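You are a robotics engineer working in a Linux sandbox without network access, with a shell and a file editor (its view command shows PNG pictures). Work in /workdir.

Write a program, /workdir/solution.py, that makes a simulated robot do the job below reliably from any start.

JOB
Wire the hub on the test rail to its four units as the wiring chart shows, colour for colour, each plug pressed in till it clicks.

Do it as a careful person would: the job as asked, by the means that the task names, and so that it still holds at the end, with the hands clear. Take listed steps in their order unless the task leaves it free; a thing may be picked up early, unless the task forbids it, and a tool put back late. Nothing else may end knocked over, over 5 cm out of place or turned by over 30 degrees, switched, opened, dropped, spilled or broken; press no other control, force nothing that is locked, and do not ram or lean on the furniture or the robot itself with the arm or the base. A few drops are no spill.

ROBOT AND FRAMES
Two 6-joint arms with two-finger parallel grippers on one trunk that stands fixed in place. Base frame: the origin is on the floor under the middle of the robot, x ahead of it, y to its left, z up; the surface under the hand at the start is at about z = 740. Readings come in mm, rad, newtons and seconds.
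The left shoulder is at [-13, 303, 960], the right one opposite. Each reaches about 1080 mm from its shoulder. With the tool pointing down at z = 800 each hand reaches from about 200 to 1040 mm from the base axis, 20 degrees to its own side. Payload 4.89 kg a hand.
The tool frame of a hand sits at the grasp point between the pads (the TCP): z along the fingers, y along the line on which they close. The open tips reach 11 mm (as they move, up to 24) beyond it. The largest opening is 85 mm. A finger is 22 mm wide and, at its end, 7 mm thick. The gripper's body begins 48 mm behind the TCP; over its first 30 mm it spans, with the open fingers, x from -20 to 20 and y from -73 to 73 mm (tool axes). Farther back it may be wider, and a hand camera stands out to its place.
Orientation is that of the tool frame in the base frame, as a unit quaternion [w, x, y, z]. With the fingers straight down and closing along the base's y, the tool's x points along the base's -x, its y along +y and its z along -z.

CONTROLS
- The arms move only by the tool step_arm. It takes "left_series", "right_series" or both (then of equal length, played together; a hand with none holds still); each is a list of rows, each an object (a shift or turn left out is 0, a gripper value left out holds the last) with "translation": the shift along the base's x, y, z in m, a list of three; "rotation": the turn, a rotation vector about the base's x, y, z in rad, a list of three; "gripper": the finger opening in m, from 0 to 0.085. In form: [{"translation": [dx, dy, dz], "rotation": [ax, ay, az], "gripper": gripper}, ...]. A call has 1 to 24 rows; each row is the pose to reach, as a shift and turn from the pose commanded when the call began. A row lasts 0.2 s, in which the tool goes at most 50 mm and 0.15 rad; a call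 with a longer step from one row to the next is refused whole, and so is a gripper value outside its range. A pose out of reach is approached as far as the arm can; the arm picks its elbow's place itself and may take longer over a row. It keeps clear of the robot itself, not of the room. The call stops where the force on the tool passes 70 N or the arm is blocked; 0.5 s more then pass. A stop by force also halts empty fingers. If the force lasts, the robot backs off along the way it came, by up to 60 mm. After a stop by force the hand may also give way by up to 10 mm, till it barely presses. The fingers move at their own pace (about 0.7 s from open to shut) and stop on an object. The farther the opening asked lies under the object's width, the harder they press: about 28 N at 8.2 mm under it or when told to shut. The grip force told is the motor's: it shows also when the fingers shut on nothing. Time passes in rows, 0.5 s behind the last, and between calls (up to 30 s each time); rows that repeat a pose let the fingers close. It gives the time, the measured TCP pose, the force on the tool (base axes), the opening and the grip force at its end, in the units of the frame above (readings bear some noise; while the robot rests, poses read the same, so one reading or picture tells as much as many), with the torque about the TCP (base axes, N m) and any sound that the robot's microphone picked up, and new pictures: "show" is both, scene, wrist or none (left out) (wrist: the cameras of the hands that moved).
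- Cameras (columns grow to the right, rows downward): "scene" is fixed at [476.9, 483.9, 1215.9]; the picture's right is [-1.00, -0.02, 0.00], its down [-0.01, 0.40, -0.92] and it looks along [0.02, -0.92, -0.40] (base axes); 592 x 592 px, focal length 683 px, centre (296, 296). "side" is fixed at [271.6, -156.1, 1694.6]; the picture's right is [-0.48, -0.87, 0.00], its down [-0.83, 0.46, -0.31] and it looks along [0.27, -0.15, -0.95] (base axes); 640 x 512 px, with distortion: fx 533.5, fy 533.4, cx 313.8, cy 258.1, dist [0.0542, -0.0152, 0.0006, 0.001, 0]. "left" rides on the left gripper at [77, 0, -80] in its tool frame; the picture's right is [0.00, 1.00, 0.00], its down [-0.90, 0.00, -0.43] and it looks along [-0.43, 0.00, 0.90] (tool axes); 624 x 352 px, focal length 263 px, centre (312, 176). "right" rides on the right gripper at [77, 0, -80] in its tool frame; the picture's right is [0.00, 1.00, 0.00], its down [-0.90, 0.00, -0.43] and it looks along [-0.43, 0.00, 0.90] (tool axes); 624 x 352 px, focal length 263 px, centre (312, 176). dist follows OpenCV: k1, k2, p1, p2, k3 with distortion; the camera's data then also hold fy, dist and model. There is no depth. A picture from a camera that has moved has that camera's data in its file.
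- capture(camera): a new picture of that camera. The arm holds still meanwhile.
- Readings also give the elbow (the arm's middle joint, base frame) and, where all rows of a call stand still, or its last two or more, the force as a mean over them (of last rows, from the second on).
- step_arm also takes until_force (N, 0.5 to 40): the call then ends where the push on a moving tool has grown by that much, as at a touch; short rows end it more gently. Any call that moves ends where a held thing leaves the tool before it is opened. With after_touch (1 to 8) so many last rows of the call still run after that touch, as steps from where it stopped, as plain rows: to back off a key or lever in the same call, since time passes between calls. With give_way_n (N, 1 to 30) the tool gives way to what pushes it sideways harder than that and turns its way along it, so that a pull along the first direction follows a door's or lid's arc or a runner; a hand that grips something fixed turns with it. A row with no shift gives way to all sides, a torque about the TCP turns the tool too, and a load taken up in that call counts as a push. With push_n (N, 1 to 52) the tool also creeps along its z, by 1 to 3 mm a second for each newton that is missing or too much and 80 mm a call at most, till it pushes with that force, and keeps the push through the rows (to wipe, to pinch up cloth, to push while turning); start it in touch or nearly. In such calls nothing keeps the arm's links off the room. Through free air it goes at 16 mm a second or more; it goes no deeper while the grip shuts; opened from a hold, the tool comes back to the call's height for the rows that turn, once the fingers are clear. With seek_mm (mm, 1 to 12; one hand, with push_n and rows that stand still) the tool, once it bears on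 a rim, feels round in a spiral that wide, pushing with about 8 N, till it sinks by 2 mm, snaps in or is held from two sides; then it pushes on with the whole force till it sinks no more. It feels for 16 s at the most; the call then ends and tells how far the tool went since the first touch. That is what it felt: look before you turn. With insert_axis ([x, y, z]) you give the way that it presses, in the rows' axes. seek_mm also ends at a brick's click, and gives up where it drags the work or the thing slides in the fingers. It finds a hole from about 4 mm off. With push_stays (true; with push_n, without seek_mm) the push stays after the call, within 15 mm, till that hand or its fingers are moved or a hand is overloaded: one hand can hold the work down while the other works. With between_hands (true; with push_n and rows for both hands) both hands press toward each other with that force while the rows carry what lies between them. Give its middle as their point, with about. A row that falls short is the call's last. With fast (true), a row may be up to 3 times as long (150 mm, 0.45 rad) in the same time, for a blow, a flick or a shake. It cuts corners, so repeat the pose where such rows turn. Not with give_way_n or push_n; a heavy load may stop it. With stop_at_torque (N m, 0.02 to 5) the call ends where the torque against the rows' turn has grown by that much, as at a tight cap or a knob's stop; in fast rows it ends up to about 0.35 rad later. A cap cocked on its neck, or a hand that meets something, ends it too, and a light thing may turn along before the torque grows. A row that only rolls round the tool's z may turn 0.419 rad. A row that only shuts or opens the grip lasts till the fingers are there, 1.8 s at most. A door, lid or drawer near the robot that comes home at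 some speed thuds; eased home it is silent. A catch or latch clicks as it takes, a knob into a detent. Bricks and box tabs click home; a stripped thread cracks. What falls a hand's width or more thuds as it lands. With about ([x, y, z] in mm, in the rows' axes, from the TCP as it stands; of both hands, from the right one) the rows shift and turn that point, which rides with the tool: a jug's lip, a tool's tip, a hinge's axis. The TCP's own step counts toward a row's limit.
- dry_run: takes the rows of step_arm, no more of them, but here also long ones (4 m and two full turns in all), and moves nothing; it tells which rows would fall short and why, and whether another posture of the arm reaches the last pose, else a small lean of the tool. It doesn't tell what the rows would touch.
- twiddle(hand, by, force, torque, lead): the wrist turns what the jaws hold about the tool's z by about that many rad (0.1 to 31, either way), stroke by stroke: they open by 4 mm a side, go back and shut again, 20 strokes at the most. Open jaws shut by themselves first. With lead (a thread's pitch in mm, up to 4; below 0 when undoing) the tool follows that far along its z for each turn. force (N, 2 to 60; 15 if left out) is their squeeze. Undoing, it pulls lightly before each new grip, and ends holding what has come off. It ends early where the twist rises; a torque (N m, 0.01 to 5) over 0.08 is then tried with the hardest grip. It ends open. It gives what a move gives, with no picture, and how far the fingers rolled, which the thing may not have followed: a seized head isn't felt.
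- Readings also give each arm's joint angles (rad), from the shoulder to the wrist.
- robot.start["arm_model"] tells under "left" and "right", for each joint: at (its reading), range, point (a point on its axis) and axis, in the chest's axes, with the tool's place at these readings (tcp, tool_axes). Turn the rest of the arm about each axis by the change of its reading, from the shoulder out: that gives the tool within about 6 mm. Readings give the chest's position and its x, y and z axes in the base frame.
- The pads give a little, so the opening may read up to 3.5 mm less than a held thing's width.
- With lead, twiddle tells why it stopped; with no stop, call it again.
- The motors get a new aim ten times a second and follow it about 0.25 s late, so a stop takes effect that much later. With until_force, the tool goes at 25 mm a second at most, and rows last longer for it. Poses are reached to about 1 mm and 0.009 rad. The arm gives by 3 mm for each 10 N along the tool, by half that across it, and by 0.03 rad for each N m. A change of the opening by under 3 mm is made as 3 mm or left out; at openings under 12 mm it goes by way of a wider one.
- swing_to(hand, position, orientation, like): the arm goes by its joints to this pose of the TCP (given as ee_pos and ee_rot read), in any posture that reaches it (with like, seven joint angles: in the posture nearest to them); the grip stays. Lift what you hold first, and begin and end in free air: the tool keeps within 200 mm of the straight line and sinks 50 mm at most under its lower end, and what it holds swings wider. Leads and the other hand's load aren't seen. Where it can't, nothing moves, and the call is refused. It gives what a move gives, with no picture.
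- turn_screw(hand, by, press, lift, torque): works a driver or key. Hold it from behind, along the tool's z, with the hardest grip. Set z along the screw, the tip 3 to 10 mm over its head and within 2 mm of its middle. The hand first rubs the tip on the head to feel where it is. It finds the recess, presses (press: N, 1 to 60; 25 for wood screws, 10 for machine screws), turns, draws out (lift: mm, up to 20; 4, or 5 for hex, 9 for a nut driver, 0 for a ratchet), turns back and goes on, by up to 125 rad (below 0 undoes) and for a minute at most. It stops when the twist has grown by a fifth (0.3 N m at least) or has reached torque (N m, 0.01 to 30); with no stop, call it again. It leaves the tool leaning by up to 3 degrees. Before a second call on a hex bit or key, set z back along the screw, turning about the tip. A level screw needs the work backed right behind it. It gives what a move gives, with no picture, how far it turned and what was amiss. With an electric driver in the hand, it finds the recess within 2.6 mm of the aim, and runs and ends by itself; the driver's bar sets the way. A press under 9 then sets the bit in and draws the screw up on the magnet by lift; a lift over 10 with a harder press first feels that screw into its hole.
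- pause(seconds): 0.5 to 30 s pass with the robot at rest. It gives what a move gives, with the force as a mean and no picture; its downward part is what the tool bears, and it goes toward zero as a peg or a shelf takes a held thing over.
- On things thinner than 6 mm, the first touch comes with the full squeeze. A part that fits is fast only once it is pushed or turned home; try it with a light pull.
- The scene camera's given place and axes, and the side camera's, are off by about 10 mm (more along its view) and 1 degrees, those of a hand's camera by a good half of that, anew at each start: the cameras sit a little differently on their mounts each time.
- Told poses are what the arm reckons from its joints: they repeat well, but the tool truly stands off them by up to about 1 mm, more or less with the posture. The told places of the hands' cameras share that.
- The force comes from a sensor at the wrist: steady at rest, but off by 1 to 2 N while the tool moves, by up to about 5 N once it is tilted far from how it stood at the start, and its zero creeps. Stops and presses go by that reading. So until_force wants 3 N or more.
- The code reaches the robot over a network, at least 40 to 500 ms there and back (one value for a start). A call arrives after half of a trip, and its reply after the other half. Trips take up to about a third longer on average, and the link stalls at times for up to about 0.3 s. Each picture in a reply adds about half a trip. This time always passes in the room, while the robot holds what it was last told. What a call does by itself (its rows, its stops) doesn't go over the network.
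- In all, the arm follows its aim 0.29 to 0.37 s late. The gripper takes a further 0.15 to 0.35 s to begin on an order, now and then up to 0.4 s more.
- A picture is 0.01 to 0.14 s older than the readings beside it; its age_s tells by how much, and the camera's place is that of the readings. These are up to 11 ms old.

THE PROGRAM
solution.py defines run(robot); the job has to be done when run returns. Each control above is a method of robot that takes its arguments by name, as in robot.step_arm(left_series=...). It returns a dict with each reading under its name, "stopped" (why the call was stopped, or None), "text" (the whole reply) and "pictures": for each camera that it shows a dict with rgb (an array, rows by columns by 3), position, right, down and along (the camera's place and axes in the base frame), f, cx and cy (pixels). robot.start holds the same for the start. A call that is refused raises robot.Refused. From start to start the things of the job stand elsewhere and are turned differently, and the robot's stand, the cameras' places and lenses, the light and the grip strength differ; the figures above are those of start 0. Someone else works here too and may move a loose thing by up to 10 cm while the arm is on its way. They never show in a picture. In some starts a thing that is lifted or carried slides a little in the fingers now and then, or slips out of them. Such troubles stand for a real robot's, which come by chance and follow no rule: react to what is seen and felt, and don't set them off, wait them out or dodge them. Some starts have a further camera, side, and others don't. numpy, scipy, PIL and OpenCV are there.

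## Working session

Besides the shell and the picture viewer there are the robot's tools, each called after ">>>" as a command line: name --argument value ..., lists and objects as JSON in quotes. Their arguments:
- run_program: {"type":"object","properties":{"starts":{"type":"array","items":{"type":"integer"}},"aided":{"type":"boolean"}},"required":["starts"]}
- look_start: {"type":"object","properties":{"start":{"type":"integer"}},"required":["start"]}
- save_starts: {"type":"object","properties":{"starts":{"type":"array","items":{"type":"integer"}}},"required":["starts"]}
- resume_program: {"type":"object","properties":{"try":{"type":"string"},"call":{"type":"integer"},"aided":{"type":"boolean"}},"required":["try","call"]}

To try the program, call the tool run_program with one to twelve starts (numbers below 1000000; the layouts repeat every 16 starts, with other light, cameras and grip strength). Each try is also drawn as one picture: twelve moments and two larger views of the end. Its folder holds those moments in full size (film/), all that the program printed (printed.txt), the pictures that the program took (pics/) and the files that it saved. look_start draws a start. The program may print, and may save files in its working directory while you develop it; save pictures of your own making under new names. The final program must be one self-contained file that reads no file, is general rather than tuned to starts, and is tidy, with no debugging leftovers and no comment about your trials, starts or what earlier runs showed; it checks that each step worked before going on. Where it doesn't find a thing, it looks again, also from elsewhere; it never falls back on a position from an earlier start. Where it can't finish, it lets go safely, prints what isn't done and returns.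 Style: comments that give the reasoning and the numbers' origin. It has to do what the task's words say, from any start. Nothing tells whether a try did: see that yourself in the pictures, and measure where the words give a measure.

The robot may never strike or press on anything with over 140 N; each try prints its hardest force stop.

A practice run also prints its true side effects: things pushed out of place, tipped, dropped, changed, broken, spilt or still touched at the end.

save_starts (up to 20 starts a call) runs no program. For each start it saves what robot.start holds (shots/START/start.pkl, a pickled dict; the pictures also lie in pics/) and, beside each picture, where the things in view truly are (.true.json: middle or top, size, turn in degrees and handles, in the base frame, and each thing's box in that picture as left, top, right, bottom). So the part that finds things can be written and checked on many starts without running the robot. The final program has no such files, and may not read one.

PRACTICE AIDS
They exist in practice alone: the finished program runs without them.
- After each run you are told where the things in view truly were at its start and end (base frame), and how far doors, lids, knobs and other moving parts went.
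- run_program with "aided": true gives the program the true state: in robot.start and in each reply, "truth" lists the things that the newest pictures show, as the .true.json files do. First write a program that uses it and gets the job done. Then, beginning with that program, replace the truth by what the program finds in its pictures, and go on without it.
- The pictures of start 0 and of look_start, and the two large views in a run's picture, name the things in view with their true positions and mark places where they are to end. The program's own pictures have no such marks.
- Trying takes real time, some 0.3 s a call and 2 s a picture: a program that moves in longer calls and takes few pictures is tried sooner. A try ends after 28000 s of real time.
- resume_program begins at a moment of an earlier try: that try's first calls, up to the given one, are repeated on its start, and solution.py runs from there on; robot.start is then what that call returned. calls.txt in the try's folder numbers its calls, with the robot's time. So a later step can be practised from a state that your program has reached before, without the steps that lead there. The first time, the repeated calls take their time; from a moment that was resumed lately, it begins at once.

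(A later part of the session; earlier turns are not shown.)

```bash
cd /workdir; cat src/e_leads.py src/f_fit.py src/g_chart.py src/h_scene.py
```

```text
# ---------------------------------------------------------------------------------------------
# Finding cables and plugs. From here on all places are in the rail's frame.
# ---------------------------------------------------------------------------------------------

# The leads' colours as multiples of the bench's, which takes out the light and the colour cast.
PAINT = {"red": (1.12, 0.33, 0.31), "yellow": (1.30, 1.00, 0.33),
         "green": (0.34, 0.85, 0.46), "blue": (0.34, 0.56, 1.13)}
WHITE = (1.58, 1.47, 1.48)
WORK_AREA = np.array([[-385.0, -325.0], [6.0, 312.0]])      # the free bench before the rail

# A plug, from its body's middle, x toward the nose: (from x, to x, half width, half height) of
# the cable's sleeve, the coloured boot, the white body and the white nose.
PLUG_PARTS = np.array([[-21.0, -14.0, 2.2, 2.2], [-14.0, -8.0, 5.1, 3.1],
                       [-8.0, 8.0, 7.4, 5.0], [8.0, 15.0, 5.1, 2.5]])
TIP = 24.0      # the nearly shut fingertips' reach beyond the TCP


def box_corners(low, high):
    return np.array(list(itertools.product(*zip(low, high))), float)


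PLUG_CORNERS = np.concatenate([box_corners((a, -y, -z), (b, y, z)) for a, b, y, z in PLUG_PARTS])


def gripper_tiers(opening):
    """The gripper as tiers that widen upward: (height above the tips, half x, half y)."""
    half = opening / 2
    return [(0, 11, half + 7), (6, 11, half + 13), (18, 13.5, half + 13), (30, 13.5, half + 18),
            (39, 20, half + 32), (55, 20, half + 47), (88, 40, 62)]


def chroma(rgb):
    """A colour's departure from grey, whatever its brightness (damped in the dark)."""
    rgb = np.asarray(rgb, np.float32)
    mean = rgb.mean(axis=-1, keepdims=True)
    return (rgb - mean) / (mean + 0.08)


def tint_maps(light):
    """For each lead, how much of its colour each pixel holds."""
    seen = chroma(cv2.GaussianBlur(light, (0, 0), 0.6))
    strength = np.linalg.norm(seen, axis=-1) + 1e-6
    maps = {}
    for colour, paint in PAINT.items():
        full = chroma(paint)
        hue_match = seen @ full / (strength * np.linalg.norm(full))
        # Red and yellow, the nearest pair, are 45 degrees of hue apart: cut off at about 20.
        right_hue = np.clip((hue_match - 0.9) / 0.06, 0, 1)
        maps[colour] = np.clip(strength / np.linalg.norm(full), 0, 1) * right_hue
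    return maps


class Look:
    """A view with maps of where it shows each lead's colour and a plug's white. A map has two
    layers: the share seen (0 to 1), and whether the pixel can tell anything at all."""

    def __init__(self, view):
        self.view, self.project, self.eye = view, view.project, view.camera.pos
        self.clear = np.ones_like(view.darkest)     # not hidden by the fingers
        tiers = gripper_tiers(view.opening)
        for side, ((low, x, y), (high, _, _)) in itertools.product((-1, 1), zip(tiers[:-1], tiers[1:])):
            finger = box_corners((-x, side * view.opening / 2, TIP - high), (x, side * y, TIP - low))
            cv2.fillConvexPoly(self.clear, view.outline(view.tool.to_world(finger)), 0)
        # The units (from 38 mm up) and the chart behind them have the leads' colours too.
        self.before_rail = self.clear * (view.on_level(view.pixels, 38)[..., 0] < -1)
        on_bench = (self.before_rail > 0) & in_work_area(view.on_level(view.pixels, 0))
        if on_bench.sum() < 2000:
            on_bench[:len(on_bench) // 3] = True
        self.light = view.rgb / np.median(view.rgb[on_bench], axis=0).astype(np.float32)

    @cached_property
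    def tints(self):
        return {colour: np.dstack([tint * self.before_rail, self.before_rail])
                for colour, tint in tint_maps(self.light).items()}

    @cached_property
    def white(self):
        """Brighter, in all channels, than the bench nearby (the arm casts wide shadows)."""
        darkest = self.light.min(axis=-1)
        nearby = cv2.medianBlur(np.uint8(np.clip(np.where(self.before_rail, darkest, 1) * 100, 0, 255)), 61)
        share = np.clip((darkest * 100 / np.maximum(nearby, 40) - 1.05) / 0.25, 0, 1)
        return np.float32(np.dstack([share * self.clear, self.clear]))


def in_work_area(points):
    return np.all((points[..., :2] > WORK_AREA[0]) & (points[..., :2] < WORK_AREA[1]), -1)


def votes(looks, maps, points):
    """The sum of the maps at these points over the looks that show them, and how many do."""
    both = sum(sample(values, look.project(points)) for look, values in zip(looks, maps))
    return both[..., 0], both[..., 1]


def thinned(points, cell):
    return points[np.unique(np.round(points / cell), axis=0, return_index=True)[1]]


def find_cable(looks, colour):
    """Points of a lead: each pixel of its colour is set at the height where the looks agree."""
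    heights = np.arange(2.0, 100.0, 1.5)
    maps = [cv2.GaussianBlur(look.tints[colour], (0, 0), 0.8) for look in looks]
    found = [np.zeros((0, 3))]
    for look, layers in zip(looks, maps):
        tint = layers[..., 0]
        crest = (tint > 0.45) & (tint > 0.9 * cv2.dilate(tint, np.ones((3, 3))))
        pixels = np.argwhere(crest)[:, ::-1]
        if len(pixels):
            points = np.stack([look.view.on_level(pixels, height) for height in heights], 1)
            total, count = votes(looks, maps, points)
            # Few looks agree by chance more easily than many, hence the 0.6. In a tie the lower
            # place wins, as cables sag.
            agreement = np.where(in_work_area(points) & (count > 2.5), total / (count + 0.6), 0)
            agreement = agreement - 0.0005 * heights
            best = points[np.arange(len(points)), agreement.argmax(axis=1)]
            found.append(best[agreement.max(axis=1) > 0.45])
    points = np.concatenate(found)
    if len(points):
        points = points[cKDTree(points).query_ball_point(points, 3.5, return_length=True) >= 6]
    return thinned(points, 2.0)


def way_along(cable, start):
    """A function that tells how far points are from `start`, going along the cable. Long jumps
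    count manifold, so the way bridges hidden bits but doesn't cut across to the other strand."""
    points = np.vstack([start, thinned(cable, 4.0)])
    gaps = distance_matrix(points, points)
    way, tree = dijkstra(gaps * np.maximum(1, gaps / 16) ** 2, indices=0), cKDTree(points)
    return lambda places: way[tree.query(places)[1]]


def plug_likeness(looks, colour, positions, rots):
    """How much the looks show a plug of this colour at each of the poses, from 0 to 1."""
    def mean(maps, spots):
        points = positions[:, None] + np.einsum("nij,kj->nki", rots, np.float32(spots))
        total, count = votes(looks, maps, points)
        return (total / (count + 0.2)).mean(axis=1)

    tints, whites = [look.tints[colour] for look in looks], [look.white for look in looks]
    boot = mean(tints, [(-11.5, -3.2, 1), (-11.5, 3.2, 1), (-11.5, 0, 1), (-17, 0, 0), (-22, 0, 0)])
    body = mean(whites, [(x, y, 3.5) for x in (-3, 4) for y in (-3.5, 3.5)])
    nose = mean(whites, [(12, -2, 1.5), (12, 2, 1.5)])
    beside = mean(tints, [(-20, -7, 0), (-20, 7, 0), (0, 0, 3)])
    return np.sqrt(boot * body) * (0.7 + 0.3 * nose) * (1 - 0.5 * beside)


def find_plugs(looks, colour, cable):
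    """Rough poses of likely plugs, as (likeness, pose): each cable point is tried as a boot."""
    boots = thinned(cable, 2.5)
    if len(boots):
        ring = np.array([turn(yaw)[:, 0] * 11 + 2 * UP for yaw in range(0, 360, 20)])
        total, count = votes(looks, [look.white for look in looks], boots[:, None] + ring)
        boots = boots[(total / (count + 0.2)).max(axis=1) > 0.25]
    if not len(boots):
        return []
    turns = np.array([turn(yaw, pitch) for yaw in range(0, 360, 10) for pitch in (-45, -20, 0, 20)])
    rots = np.tile(turns, (len(boots), 1, 1))
    positions = np.repeat(boots, len(turns), axis=0) + 11.5 * rots[:, :, 0]
    likeness = plug_likeness(looks, colour, positions, rots) * (positions[:, 2] > 2)
    likeness = likeness - 0.1 * abs(rots[:, 2, 0])      # most plugs lie level
    found = []
    while len(found) < 4 and likeness.max() > 0.3:
        best = likeness.argmax()
        found.append((float(likeness[best]), Pose(positions[best], rots[best])))
        likeness[np.linalg.norm(positions - positions[best], axis=1) < 14] = 0
    return found


def boot_seen(look, colour, plug):
    """How much of the lead's colour one look shows where this plug's boot should be."""
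    spots = plug.to_world([(-12, -3, 1), (-12, 3, 1), (-12, 0, 1), (-17, 0, 0)])
    return float(sample(tint_maps(look.light)[colour], look.project(spots)).mean())


# ---------------------------------------------------------------------------------------------
# A plug's exact pose, by drawing it over the pictures till the drawing fits
# ---------------------------------------------------------------------------------------------

def draw_plug(view, poses, pixels):
    """For each pose, the share of each pixel that each of the plug's 12 near faces covers."""
    eye = poses[0].to_local(view.camera.pos)
    quads, facing = [], []
    for part, (back, front, half_y, half_z) in enumerate(PLUG_PARTS):
        middle, half = np.array([(back + front) / 2, 0, 0]), np.array([(front - back) / 2, half_y, half_z])
        # The sleeve is round: a box that is turned to face the camera has the same outline.
        axes = turn(roll=np.degrees(np.arctan2(-eye[1], eye[2]))) if part == 0 else np.eye(3)
        toward = (eye - middle) @ axes
        for axis in range(3):
            corners = np.roll([[1, -1, -1], [1, 1, -1], [1, 1, 1], [1, -1, 1]], axis, axis=1) * half
            corners[:, axis] *= 1 if toward[axis] > 0 else -1
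            quads.append(corners @ axes.T + middle)
            facing.append(abs(toward[axis]) > half[axis])
    quads = np.float32([view.project(pose.to_world(quads)) for pose in poses])
    sides = np.roll(quads, -1, axis=2) - quads
    inward = sides[..., ::-1] * np.float32([1, -1]) / (np.linalg.norm(sides, axis=-1, keepdims=True) + 1e-6)
    inward *= np.sign(np.sum(inward * (quads.mean(axis=2, keepdims=True) - quads), -1, keepdims=True))
    depth = inward @ np.float32(pixels.T) - np.sum(inward * quads, -1, keepdims=True)
    edge = np.tanh(depth / 0.95) / 2        # an edge is blurred over about two pixels
    faces = np.maximum(edge[:, :, 0] + edge[:, :, 2], 0) * np.maximum(edge[:, :, 1] + edge[:, :, 3], 0)
    faces = (faces * np.float32(facing)[:, None]).reshape(len(poses), 4, 3, -1)
    # The parts stand in a row, so those nearer to the camera along it hide the others.
    free = np.ones((len(poses), 1, len(pixels)), np.float32)
    for part in np.argsort(np.maximum(PLUG_PARTS[:, 0] - eye[0], eye[0] - PLUG_PARTS[:, 1])):
        cover = np.minimum(faces[:, part].sum(axis=1, keepdims=True), 1)
        faces[:, part] *= free
        free = free * (1 - cover)
    return faces.reshape(len(poses), 12, -1).transpose(0, 2, 1)


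class Patch:
    """The pixels round a plug in one look, unmixed into the lead's colour and white. They are
    explained by evenly shaded faces over a background that is smooth on a coarse grid, so
    shadows and clutter do little harm."""

    def __init__(self, look, colour, pose):
        self.view = look.view
        per_mm = look.view.focal / np.linalg.norm(pose.pos - look.eye)
        mask = np.zeros(look.clear.shape, np.uint8)
        cv2.fillConvexPoly(mask, look.view.outline(pose.to_world(PLUG_CORNERS)), 1)
        margin = round(3 + 3 * per_mm)
        mask = cv2.dilate(mask, cv2.getStructuringElement(cv2.MORPH_ELLIPSE, (2 * margin + 1,) * 2))
        self.pixels = np.argwhere(mask)[:, ::-1]
        unmix = np.linalg.pinv(np.transpose([PAINT[colour], WHITE]))
        self.values = np.float32(unmix @ look.light[mask > 0].T)
        cell = self.pixels / (3.0 + 2 * per_mm)
        corners = [np.floor(cell) + corner for corner in itertools.product((0, 1), (0, 1))]
        knots = np.unique(np.concatenate(corners), axis=0)
        self.smooth = np.float32(np.prod(np.maximum(1 - abs(cell[:, None] - knots), 0), axis=-1))
        self.ramps = np.float32((self.pixels - look.project(pose.pos)) / (8 * per_mm))
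        # The shades' usual values, and how firmly (in pixels' worth) they are held to them: six
        # coloured faces, six white ones, six ramps over the body's faces, and the background.
        counts = (6, 6, 6, len(knots))
        self.usual = np.float32(np.repeat([[0.8, 0, 0, 0], [0, 0.75, 0, 0.6]], counts, axis=1))
        self.hold = np.float32(np.repeat([[2, 100, 100, 0.1], [20, 1, 3, 0.05]], counts, axis=1))

    def equations(self, poses):
        """The misfit at poses[0] and its least-squares equations for steps to the other poses."""
        faces = draw_plug(self.view, poses, self.pixels)
        free = 1 - faces.sum(axis=2)
        faces = np.dstack([faces, faces[..., 6:9] * self.ramps[:, :1], faces[..., 6:9] * self.ramps[:, 1:]])
        basis = np.hstack([faces[0], free[0, :, None] * self.smooth])
        misfit, matrix, gradient = 0, 0, 0
        for values, usual, hold in zip(self.values, self.usual, self.hold):
            weight = np.ones(len(basis), np.float32)
            for _ in range(2):
                weighted = basis.T * weight
                normal = np.linalg.inv(weighted @ basis + np.diag(hold))
                shades = normal @ (weighted @ values + hold * usual)
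                rest = values - basis @ shades
                weight = 1 / (1 + (rest / 0.15) ** 2)
            slopes = (faces[1:] - faces[0]) @ shades[:18] + (free[1:] - free[0]) * (self.smooth @ shades[18:])
            taken_up = (basis @ (normal @ (weighted @ slopes.T))).T        # by a change of the shades
            misfit += -0.15 ** 2 * np.log(weight).sum() + hold @ (shades - usual) ** 2
            matrix += ((slopes - taken_up) * weight) @ slopes.T
            gradient += (slopes * weight) @ rest
        return misfit, matrix, gradient


def fit_plug(looks, colour, starts, expected, spread):
    """The pose that fits best, from any of the starts. It is drawn to `expected`, which is good
    to `spread` (mm and rad, in the plug's axes). Returns the pose and its misfit per pixel."""
    patches = [Patch(look, colour, expected) for look in looks]
    probe = np.array([0.1, 0.1, 0.1, 0.01, 0.01, 0.01])
    pull = 0.05 * (probe / spread) ** 2     # 0.05 is about the misfit that noise and shading add
    results = []
    for pose in starts:
        for _ in range(12):
            poses = [pose] + [pose.nudged(step) for step in np.diag(probe)]
            misfit, matrix, gradient = map(sum, zip(*(patch.equations(poses) for patch in patches)))
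            off = pose.inverse() @ expected
            off = np.concatenate([off.pos, Rotation.from_matrix(off.rot).as_rotvec()]) / probe
            step = np.linalg.solve(matrix + np.diag(pull + 5e-5), gradient + pull * off)
            pose = pose.nudged(step * probe * min(1.4, 20 / (abs(step).max() + 1e-9)))
            in_bench = -1 - pose.to_world(PLUG_CORNERS)[:, 2].min()
            pose = pose.shifted(max(0, in_bench) * UP)
            if abs(step).max() < 0.3:
                break
        results.append((misfit + pull @ off ** 2, pose))
    misfit, pose = min(results, key=lambda result: result[0])
    return pose, misfit / sum(len(patch.pixels) for patch in patches)


# ---------------------------------------------------------------------------------------------
# The chart
# ---------------------------------------------------------------------------------------------

def read_chart(view):
    """The two sockets of each colour, or None if this view doesn't show them plainly.

    The chart draws the units in their order on the rail, with a line going down from each
    socket. So a level cut just under the sockets meets eight lines, whose colours tell it all."""
    rays = view.rays(view.pixels)
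    behind_rail = view.camera.pos + rays * (60 - view.camera.pos[0]) / np.maximum(rays[..., :1], 1e-3)
    on_chart = behind_rail[..., 2] > 75     # over the units, so no real lead is read
    if on_chart.sum() < 2000:
        return None
    bright = view.rgb[on_chart & (view.darkest > np.percentile(view.darkest[on_chart], 80))]
    tints = tint_maps(view.rgb * np.float32(WHITE / np.median(bright, axis=0)))
    tally = Counter()
    for row in range(len(on_chart)):
        lines = []
        for colour, tint in tints.items():
            runs = ndimage.find_objects(ndimage.label((tint[row] > 0.45) & on_chart[row])[0])
            lines += [(view.on_level([line.start, row], -1e3)[1], colour)
                      for line, in runs if 2 <= line.stop - line.start <= 14]
        order = tuple(colour for _, colour in sorted(lines, reverse=True))
        if sorted(order) == sorted(COLOURS * 2):
            tally[order] += 1
    if not tally or max(tally.values()) < max(3, 0.7 * sum(tally.values())):
        return None
    order = tally.most_common(1)[0][0]
    return {colour: [name for name, drawn in zip(SOCKETS, order) if drawn == colour] for colour in COLOURS}


# ---------------------------------------------------------------------------------------------
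# What lies on the bench
# ---------------------------------------------------------------------------------------------

PLUG_SKIN = np.array([(x, y, z) for x in (-7, -2.5, 2.5, 7) for y in (-6, -2, 2, 6) for z in (-3, 3)]
                     + [(x, y, 0) for x in (-11, 13) for y in (-3, 3)], float)


def seated_pose(socket):
    """A plug that is home: its body touches the socket's face."""
    return Pose(socket_point(socket) - [8, 0, 0], np.eye(3))


def right_way_up(plug):
    """A plug looks the same after half a turn about its nose; take the axes with z upward."""
    return plug if plug.rot[2, 2] >= 0 else plug.nudged([0, 0, 0, np.pi, 0, 0])


def unrolled(plug):
    return Pose(plug.pos, turn(*angles(plug.rot)[:2]))


def settled(plug):
    """A plug that is seen to lie nearly flat on the bench does so exactly."""
    yaw, pitch, roll = angles(plug.rot)
    flat = plug.pos[2] < 6 and abs(pitch) < 5 and abs(roll) < 7
    return Pose([*plug.pos[:2], 5.0], turn(yaw)) if flat else plug


def nearest_looks(looks, plug, count):
    """The nearest looks in which the fingers hide little of this plug."""
    corners = plug.to_world(PLUG_CORNERS)
    clear = [look for look in looks if sample(look.clear, look.project(corners)).mean() > 0.8]
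    return sorted(clear, key=lambda look: np.linalg.norm(look.eye - plug.pos))[:count]


def likeness_at(looks, colour, plug):
    """The likeness of one plug. Only what faces upward is bright, so it is rated by its wide face,
    and by its narrow one (2.4 mm further out) in case it stands on edge."""
    on_edge = right_way_up(plug.nudged([0, 0, 0, np.pi / 2, 0, 0])).nudged([0, 0, 2.4, 0, 0, 0])
    faces = [face for face in (right_way_up(plug), on_edge) if face.rot[2, 2] > 0.3] or [plug]
    return float(plug_likeness(looks, colour, np.array([face.pos for face in faces]),
                               np.array([face.rot for face in faces])).max())


def is_home(looks, colour, socket):
    """Whether a plug sits in the socket. One that has come unlatched stands out by 4.5 mm."""
    home = seated_pose(socket)
    if likeness_at(looks, colour, home) < 0.25:
        return False
    near = nearest_looks(looks, home, 3)
    spread = np.array([5, 1, 1, 0.05, 0.1, 0.15])
    return not near or fit_plug(near, colour, [home], home, spread)[0].pos[0] > home.pos[0] - 3.5


Sighting = namedtuple("Sighting", "colour pose likeness misfit")


class Scene:
    """The cables and the loose plugs, as a round of looks shows them."""

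    def __init__(self, looks, seated):
        self.cables = {colour: find_cable(looks, colour) for colour in COLOURS}
        self.coarse_cables = {colour: thinned(cable, 4.0) for colour, cable in self.cables.items()}
        self.seated = {socket: colour for socket, colour in seated.items() if is_home(looks, colour, socket)}
        self.waiting = {colour for colour in COLOURS if self.ends_left(colour) == 2}
        sightings = [sighting for colour in COLOURS for sighting in self.sight_plugs(looks, colour)]
        # A cable that passes a foreign plug's nose looks like a boot on it. Of two claims to one
        # white body, that one stands whose drawing fits better.
        sightings = [s for s in sightings if not any(
            np.linalg.norm(other.pose.pos - s.pose.pos) < 9.5 and other.misfit < s.misfit
            for other in sightings)]
        sightings.sort(key=lambda s: -s.likeness)
        self.loose = {colour: [s.pose for s in sightings if s.colour == colour][:self.ends_left(colour)]
                      for colour in COLOURS}

    def ends_left(self, colour):
        return 2 - list(self.seated.values()).count(colour)

    def anchors(self, colour):
        return [seated_pose(socket) for socket, wired in self.seated.items() if wired == colour]

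    def missing(self):
        """The colours of which a plug is neither home nor seen."""
        return [colour for colour in COLOURS if len(self.loose[colour]) < self.ends_left(colour)]

    def hidden_plugs(self, colour):
        """A guess at a plug that isn't seen: it lies where the cable from the other one ends."""
        cable, known = self.cables[colour], self.anchors(colour) + self.loose[colour]
        if len(known) != 1 or len(cable) < 30:
            return []
        way = way_along(cable, known[0].pos)(cable)
        way[way > 1.2 * LEAD_LENGTH] = 0
        if way.max() < 200:
            return []
        end, before = cable[way.argmax()], cable[abs(way - way.max() + 25).argmin()]
        return [Pose(end, turn(heading_of(end - before))).nudged([11, 0, 0, 0, 0, 0])]

    def sight_plugs(self, looks, colour):
        if not self.ends_left(colour):
            return
        for likeness, rough in find_plugs(looks, colour, self.cables[colour]):
            near = nearest_looks(looks, rough, 4)
            wired = any(np.linalg.norm(rough.pos - seated_pose(socket).pos) < 14 for socket in self.seated)
            if likeness < 0.4 or wired or not near:
                continue
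            # The rough pose goes by the bright top, so a rolled plug's middle is 3 mm lower.
            lower = Pose(rough.pos - 3 * UP, turn(*angles(rough.rot) * [1, 0.5, 1]))
            starts = [rough] + [lower @ Pose(np.zeros(3), turn(roll=roll)) for roll in (45, 90, -45)]
            pose, misfit = fit_plug(near, colour, starts, rough, np.array([5, 5, 5, 3, 0.5, 0.5]))
            likeness = likeness_at(looks, colour, pose)
            if likeness > 0.45:
                yield Sighting(colour, settled(right_way_up(pose)), likeness, misfit)

    def points(self, colour):
        """Points on one lead, with its plugs."""
        plugs = self.loose[colour] + self.anchors(colour)
        return np.concatenate([self.coarse_cables[colour]] + [plug.to_world(PLUG_SKIN) for plug in plugs])

    def others(self, colour):
        return np.concatenate([self.points(other) for other in COLOURS if other != colour])
```

```bash
cd /workdir; cat src/i_plan.py
```

```text
# ---------------------------------------------------------------------------------------------
# Choosing where to take hold
# ---------------------------------------------------------------------------------------------

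PLUG_OPENING = 23.0         # 4 mm of play on each side of the body
TIGHT_OPENING = 20.0        # where that has no room
CABLE_OPENING = 16.0
CARRY_HEIGHT = 76.0         # a wired lead arches up to 60 mm over the bench
ARCH_REACH = 140.0          # and out to 130 mm from the sockets
STAND_OFF = 19.0            # from home; the nose is then 12 mm before the socket, and both show

# A grip's cost is about the number of points of other things, 4 mm apart, that the fingers meet.
ROOMY, CROWDED = 3.5, 6.0

Grip = namedtuple("Grip", "cost tool opening on_bench on_edge", defaults=[False])


def hand_outline(opening):
    """Points on the gripper, the wrist, the gripper's cable box and the camera (tool frame)."""
    tiers = gripper_tiers(opening)
    points = []
    for height in [*range(0, 100, 6), 39, 55, 88, 130, 180, 240, 300]:
        _, x, y = max(tier for tier in tiers if tier[0] <= height)
        points += [(i * x, j * y, TIP - height) for i in (-1, 0, 1) for j in (-1, 0, 1) if i or j]
    return np.concatenate([points, box_corners((-66, -20, -135), (-40, 20, -85)),
                           box_corners((50, -24, -112), (104, 24, -66))])


def room(points):
    """The least distance of the points from what stands fixed on the bench."""
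    x, y, z = points.T
    beside = abs(y) - 250
    return min(np.max([-x, z - 73, 39 - z, beside], axis=0).min(),          # the units
               np.max([8 - x, z - 40, beside], axis=0).min(),               # the rail under them
               np.max([28 - x, z - 130, beside], axis=0).min(),             # their aerials
               np.max([0.81 * (60 + 0.72 * z - x), z - 270], axis=0).min(),     # the leaning chart
               np.max([315 - y, z - 80], axis=0).min(),                     # other work, to the left
               (y - WALL).min())


def reachable(tool, outline, margin):
    return tool.to_world(WRIST)[1] >= WRIST_LIMIT and room(tool.to_world(outline)) >= margin


def yaw_of(tool):
    return angles(tool.rot @ TOOL_DOWN)[0]


def backed(tool, distance):
    return tool.shifted(-distance * tool.rot[:, 2])


def raised(tool, height):
    """The tool, drawn back along its fingers till their tips are at least this high."""
    return backed(tool, max(0, height - tool.to_world([0, 0, TIP])[2]) / -tool.rot[2, 2])


def intrusion(tool, opening, points):
    """How deep each point lies inside the gripper (mm; below 0 outside)."""
    x, y, z = tool.to_local(points).T
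    return np.max([np.min([half_x - abs(x), half_y - abs(y), TIP - z - height], axis=0)
                   for height, half_x, half_y in gripper_tiers(opening)], axis=0)


def crowding(tool, opening, points):
    """How much of these points is in the gripper's way as it comes down along its fingers.
    A cable that only the upper parts meet is brushed aside and counts less, unless a socket
    holds it there."""
    by_the_tips = tool.to_local(points)[:, 2] > TIP - 18
    stiff = (points[:, 0] > -55) & (points[:, 2] > 40)
    share = np.clip((intrusion(tool, opening, points) + 3.5) / 3, 0, 1)
    return float(np.sum(share * np.where(by_the_tips | stiff, 1, 0.15)))


def roll_in_hand(held):
    """By how much (rad) a held plug is off square with the pads, about its nose."""
    return -np.arcsin(held.rot[1, 2])


def between_pads(held, roll):
    """A plug's pose in the hand, as the pads allow it: along them and centred."""
    nose = held.rot[:, 0] * [1, 0, 1]
    nose /= np.linalg.norm(nose)
    rot = np.transpose([nose, [0, 1, 0], np.cross(nose, [0, 1, 0])]) @ spin([roll, 0, 0])
    # A tilted grip bears on the body's upper edge and mid side: 2 mm above the plug's middle.
    return Pose([held.pos[0], 2 * np.sin(roll), held.pos[2]], rot)


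def once_gripped(tool, plug):
    """A plug's pose in the hand when the pads have shut on it. If they are tilted against it, it
    turns toward them by 3 degrees before friction holds it."""
    held = tool.inverse() @ plug
    roll = roll_in_hand(held)
    return between_pads(held, roll - np.clip(roll, -np.radians(3), np.radians(3)))


def tool_for_plug(socket, held):
    """The tool's pose with the held plug home in the socket, or None if there is none.

    Near the wall the tool may have to lean more than the plug asks, by up to the slot's play of
    2.5 degrees. If the plug has tipped nose up in the pads, levelling it would bring the fingers
    against the unit; then its tip is set to the slot as it is, and the slot levels it."""
    tip, outline = Pose([15, 0, 0], np.eye(3)), hand_outline(15)
    for pitch, roll in itertools.product(range(0, 13, 2), np.arange(0, -2.6, -0.5)):
        tool = seated_pose(socket) @ tip @ Pose(np.zeros(3), turn(0, pitch, roll)) @ (held @ tip).inverse()
        if reachable(tool, outline, -0.5):
            return tool
    return None


def grip_on_plug(scene, colour, plug, socket, leans=(2, 12, 22, 32), tilts=(0, -6, 6, -15.5, 15.5)):
    """The best grip across a plug's body that also gets it into the socket (if one is given).

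    The pads end 3.5 mm short of the body's front, to stay off the socket's face. Tilted by 15.5
    degrees about the nose, one pad takes the body's upper edge and the other's tip its side. That
    keeps the wrist off the wall at the last socket, where it takes 11 degrees with the plug level."""
    own = scene.points(colour)
    x, y, z = plug.to_local(own).T
    between_jaws = ((x > -17) & (x < 16) & (np.hypot(y, z) < 9.5)) | ((x > -45) & (x <= -17) & (abs(y) < 7.5))
    points = np.concatenate([own[~between_jaws], scene.others(colour)])
    outlines = {opening: hand_outline(opening) for opening in (PLUG_OPENING, TIGHT_OPENING)}
    best = None
    for opening, lean, tilt in itertools.product(outlines, leans, tilts):
        # A roomy, upright and deep grip is best: the plug turns least in it.
        cost = 0.3 * (PLUG_OPENING - opening) + 0.05 * abs(lean) + 0.3 * np.sqrt(abs(tilt))
        down, outline = plug.rot @ turn(roll=tilt) @ -UP, outlines[opening]
        if down[2] > -0.6 or (best and best.cost < cost):
            continue
        rot = turn(roll=tilt) @ turn(pitch=lean) @ TOOL_DOWN
        tips = np.array([4.5 - 11 * np.cos(np.radians(lean)), 0, 0])
        tool = plug @ Pose(tips - TIP * rot[:, 2], rot)
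        # From the plug's axis the tips go down to the bench, or as deep as suits the grip.
        to_bench = (tool.to_world(outline)[:, 2].min() - 0.3) / -down[2]
        deepest = 8 if abs(tilt) < 10 else 0.5
        depth = min(to_bench, deepest)
        tool = tool.shifted(down * depth)
        overlap = depth + 5 - 7.4 * abs(np.sin(np.radians(tilt))) + 5 * abs(np.sin(np.radians(lean)))
        if overlap < 2 or not (reachable(tool, outline, 2) and reachable(raised(tool, 90), outline, 10)):
            continue
        if socket and not tool_for_plug(socket, once_gripped(tool, plug)):
            continue
        cost += crowding(tool, opening, points) + 0.25 * max(0, 7 - overlap)
        if not best or cost < best.cost:
            best = Grip(cost, tool, opening, to_bench < deepest)
    return best


def grip_on_edge(scene, colour, plug):
    """The best grip on the wide faces of a plug that stands on edge, or None. Pads that are up to
    25 degrees off turn it square. The tool leans over the nose, so that its camera leaves the
    left hand 30 mm of room at the cable."""
    yaw, pitch, roll = angles(plug.rot)
    square = roll - np.copysign(90, roll)
    grips = [grip_on_plug(scene, colour, Pose(plug.pos, turn(yaw, pitch, near)), None, [-35], [0])
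             for near in (0, -12, 12, -24, 24) if abs(near - square) < 25]
    best = min(filter(None, grips), key=lambda grip: grip.cost, default=None)
    return best and best._replace(on_edge=True)


def handover_place(anchors):
    """Where a plug is shown to the left hand: in its reach, and with slack to a wired end."""
    return Pose([-90, max([-50] + [anchor.pos[1] - 140 for anchor in anchors]), 100], np.eye(3))


def carry_path(tool, held, socket, first_end):
    """The poses that bring a held plug over the wired leads and down before its socket."""
    front = tool_for_plug(socket, held).shifted([-STAND_OFF, 0, 0])
    over = front.shifted((CARRY_HEIGHT - SOCKET_HEIGHT) * UP)
    start = tool.shifted(max(0, CARRY_HEIGHT - (tool @ held).pos[2]) * UP)
    if first_end:
        # Sideways first, so that the other end is dragged along outside the arches.
        way = Pose([min(start.pos[0], -70), *over.pos[1:]], over.rot)
    else:
        # The lead is too short for a detour. The hand has turned before it nears the units.
        way = Pose(over.pos + (start.pos - over.pos) * 0.25, over.rot)
        way.pos[0] = min(way.pos[0], -60)
    return start, way, over, front


def grip_on_cable(scene, colour, motion, unwanted):
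    """The best grip on a cable for dragging it by `motion`. `unwanted` rates a point for it.
    The tool may lean along the cable, which reaches what lies by the wall."""
    cable, own, others = scene.cables[colour], scene.points(colour), scene.others(colour)
    arches = others[others[:, 2] > 18]
    outline = hand_outline(CABLE_OPENING)
    best = None
    for point in sorted(thinned(cable, 6.0), key=unwanted):
        if unwanted(point) >= (best.cost if best else np.inf):
            break
        near = cable[np.linalg.norm(cable - point, axis=1) < 9]
        if len(near) < 5 or any(np.linalg.norm(plug.pos - point) < 34 for plug in scene.loose[colour]):
            continue
        middle = near.mean(axis=0)
        yaw = heading_of(np.linalg.svd(near[:, :2] - middle[:2])[2][0])
        x, y, z = Pose(middle, turn(yaw)).to_local(own).T
        points = np.concatenate([own[(abs(y) > 6) | (abs(z) > 25)], others])
        for flip, lean in itertools.product((0, 180), (-15, 15, -30, 30, -45)):
            rot = turn(yaw + flip, lean) @ TOOL_DOWN
            # The pads' lowest corners go 10 mm under the cable, or down to the bench.
            corner = rot @ [11 * np.sign(lean), 0, TIP]
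            tool = Pose([*middle[:2], max(middle[2] - 10, 0.3)] - corner, rot)
            end = motion @ tool
            cost = unwanted(point) + 0.03 * abs(lean) + 0.002 * abs(yaw_of(tool))
            # The last joint allows these yaws anywhere over the work area.
            if (best and best.cost < cost or not -130 < yaw_of(tool) < 150 or not -130 < yaw_of(end) < 150
                    or abs(yaw_of(end) - yaw_of(tool)) > 150 or tool.to_world(outline)[:, 2].min() < 0
                    or not all(reachable(pose, outline, 6) for pose in (tool, raised(tool, 90), end))):
                continue
            # On its way the gripper would hook a wired lead's arch and pull it out.
            way = [tool.towards(end, share) for share in np.linspace(0.15, 1, 7)]
            if any((intrusion(pose, 3, arches) > 8).any() for pose in way):
                continue
            cost += crowding(tool, CABLE_OPENING, points) + 0.3 * crowding(end, CABLE_OPENING, others)
            if not best or cost < best.cost:
                best = Grip(cost, tool, CABLE_OPENING, middle[2] < 10)
    return best


def flat_motion(start, heading, end, new_heading):
    """The motion over the bench that takes a point and a heading (degrees) to new ones."""
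    return Pose([*end[:2], 0], turn(new_heading)) @ Pose([*start[:2], 0], turn(heading)).inverse()


def is_parked(scene, colour):
    """Whether a waiting lead is beyond the arches' reach, with a plug that is free of the wall."""
    plugs = scene.loose[colour] + scene.hidden_plugs(colour)
    return (len(plugs) == 2 and all(plug.pos[0] < -ARCH_REACH for plug in plugs)
            and any(plug.pos[1] > WRIST_LIMIT + 10 for plug in plugs))


def lanes(scene):
    """For each lead that has to move a place along the rail, near its own and 95 mm from the next
    (a lead lies about 50 mm wide, and a finger needs room beside it)."""
    middles = {colour: cable[:, 1].mean() for colour, cable in scene.cables.items() if len(cable)}
    if not middles:
        return {}
    order = sorted(middles, key=middles.get)
    steps = 95.0 * np.arange(len(order))
    even = isotonic_regression([middles[colour] for colour in order] - steps).x
    places = np.clip(even, -105, 250 - steps[-1]) + steps
    return {colour: place for colour, place in zip(order, places)
            if abs(place - middles[colour]) > 20 or not is_parked(scene, colour)}


def free_lane(scene, colour, near, enough):
    """A place along the rail, near the given one, with `enough` room to the other leads."""
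    others = cKDTree(scene.others(colour)[:, :2])

    def worth(y):
        room_beside = others.query([(x, y) for x in range(-340, -170, 20)])[0].min()
        return min(room_beside, enough) - 0.05 * abs(y - near)

    return max(np.arange(-100, 240, 10.0), key=worth)


# ---------------------------------------------------------------------------------------------
# Choosing the order. A lead is a springy U, so its second plug follows the first; where that
# one comes to lie decides whether it can be taken.
# ---------------------------------------------------------------------------------------------

def side_of(plug, other):
    """1 if the other plug's leg of the U lies to the left of this one's, else -1."""
    return 1 if other.to_world([-90, 0, 0])[1] > plug.to_world([-90, 0, 0])[1] else -1


def trouble_of_start(scene, colour, plug, socket, chart, waiting):
    """How awkward a lead's second end gets if it is begun with this plug and socket, while the
    `waiting` leads lie where they are and the rest are wired."""
    # The tilted grip for a socket by the wall holds best while the lead's other end is free.
    trouble = 10 * any(SOCKETS[second] < WRIST_LIMIT for second in chart[colour] if second != socket)
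    for other in scene.loose[colour]:
        if other is plug:
            continue
        side = side_of(plug, other)
        away = side * (plug.pos[1] - SOCKETS[socket])
        # A plug that is carried toward its fellow closes the U and overturns it.
        trouble += np.clip(-0.3 * away, 0, 10)
        # Carried away from it, it opens the U. The fellow stays 112 mm before the socket and as
        # far aside, or trails by up to 205 and 150 mm after a long way.
        lag = np.exp(-max(away, 0) / 95)
        x, y = -205 + 93 * lag, SOCKETS[socket] + side * (150 - 38 * lag)
        trouble += 0.1 * (max(0, WRIST_LIMIT - 60 - y) + max(0, y - 270))
        for lead in set(COLOURS) - {colour}:
            if lead in waiting:
                gap = np.linalg.norm(scene.points(lead)[:, :2] - [x, y], axis=1).min(initial=45)
                trouble += 0.15 * (45 - gap)
            else:
                a, b = (SOCKETS[end] for end in chart[lead])
                from_arch = np.hypot(x / ARCH_REACH, (y - (a + b) / 2) / (abs(a - b) / 2 + 15))
                trouble += 10 * max(0, 1.3 - from_arch)
    return trouble


def outlook(scene, chart, waiting):
    """The least trouble in all, over the orders in which the waiting leads may be wired."""
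    return min((outlook(scene, chart, waiting - {colour})
                + min((trouble_of_start(scene, colour, plug, socket, chart, waiting)
                       for plug in scene.loose[colour] for socket in chart[colour]), default=0)
                for colour in waiting), default=0)
```

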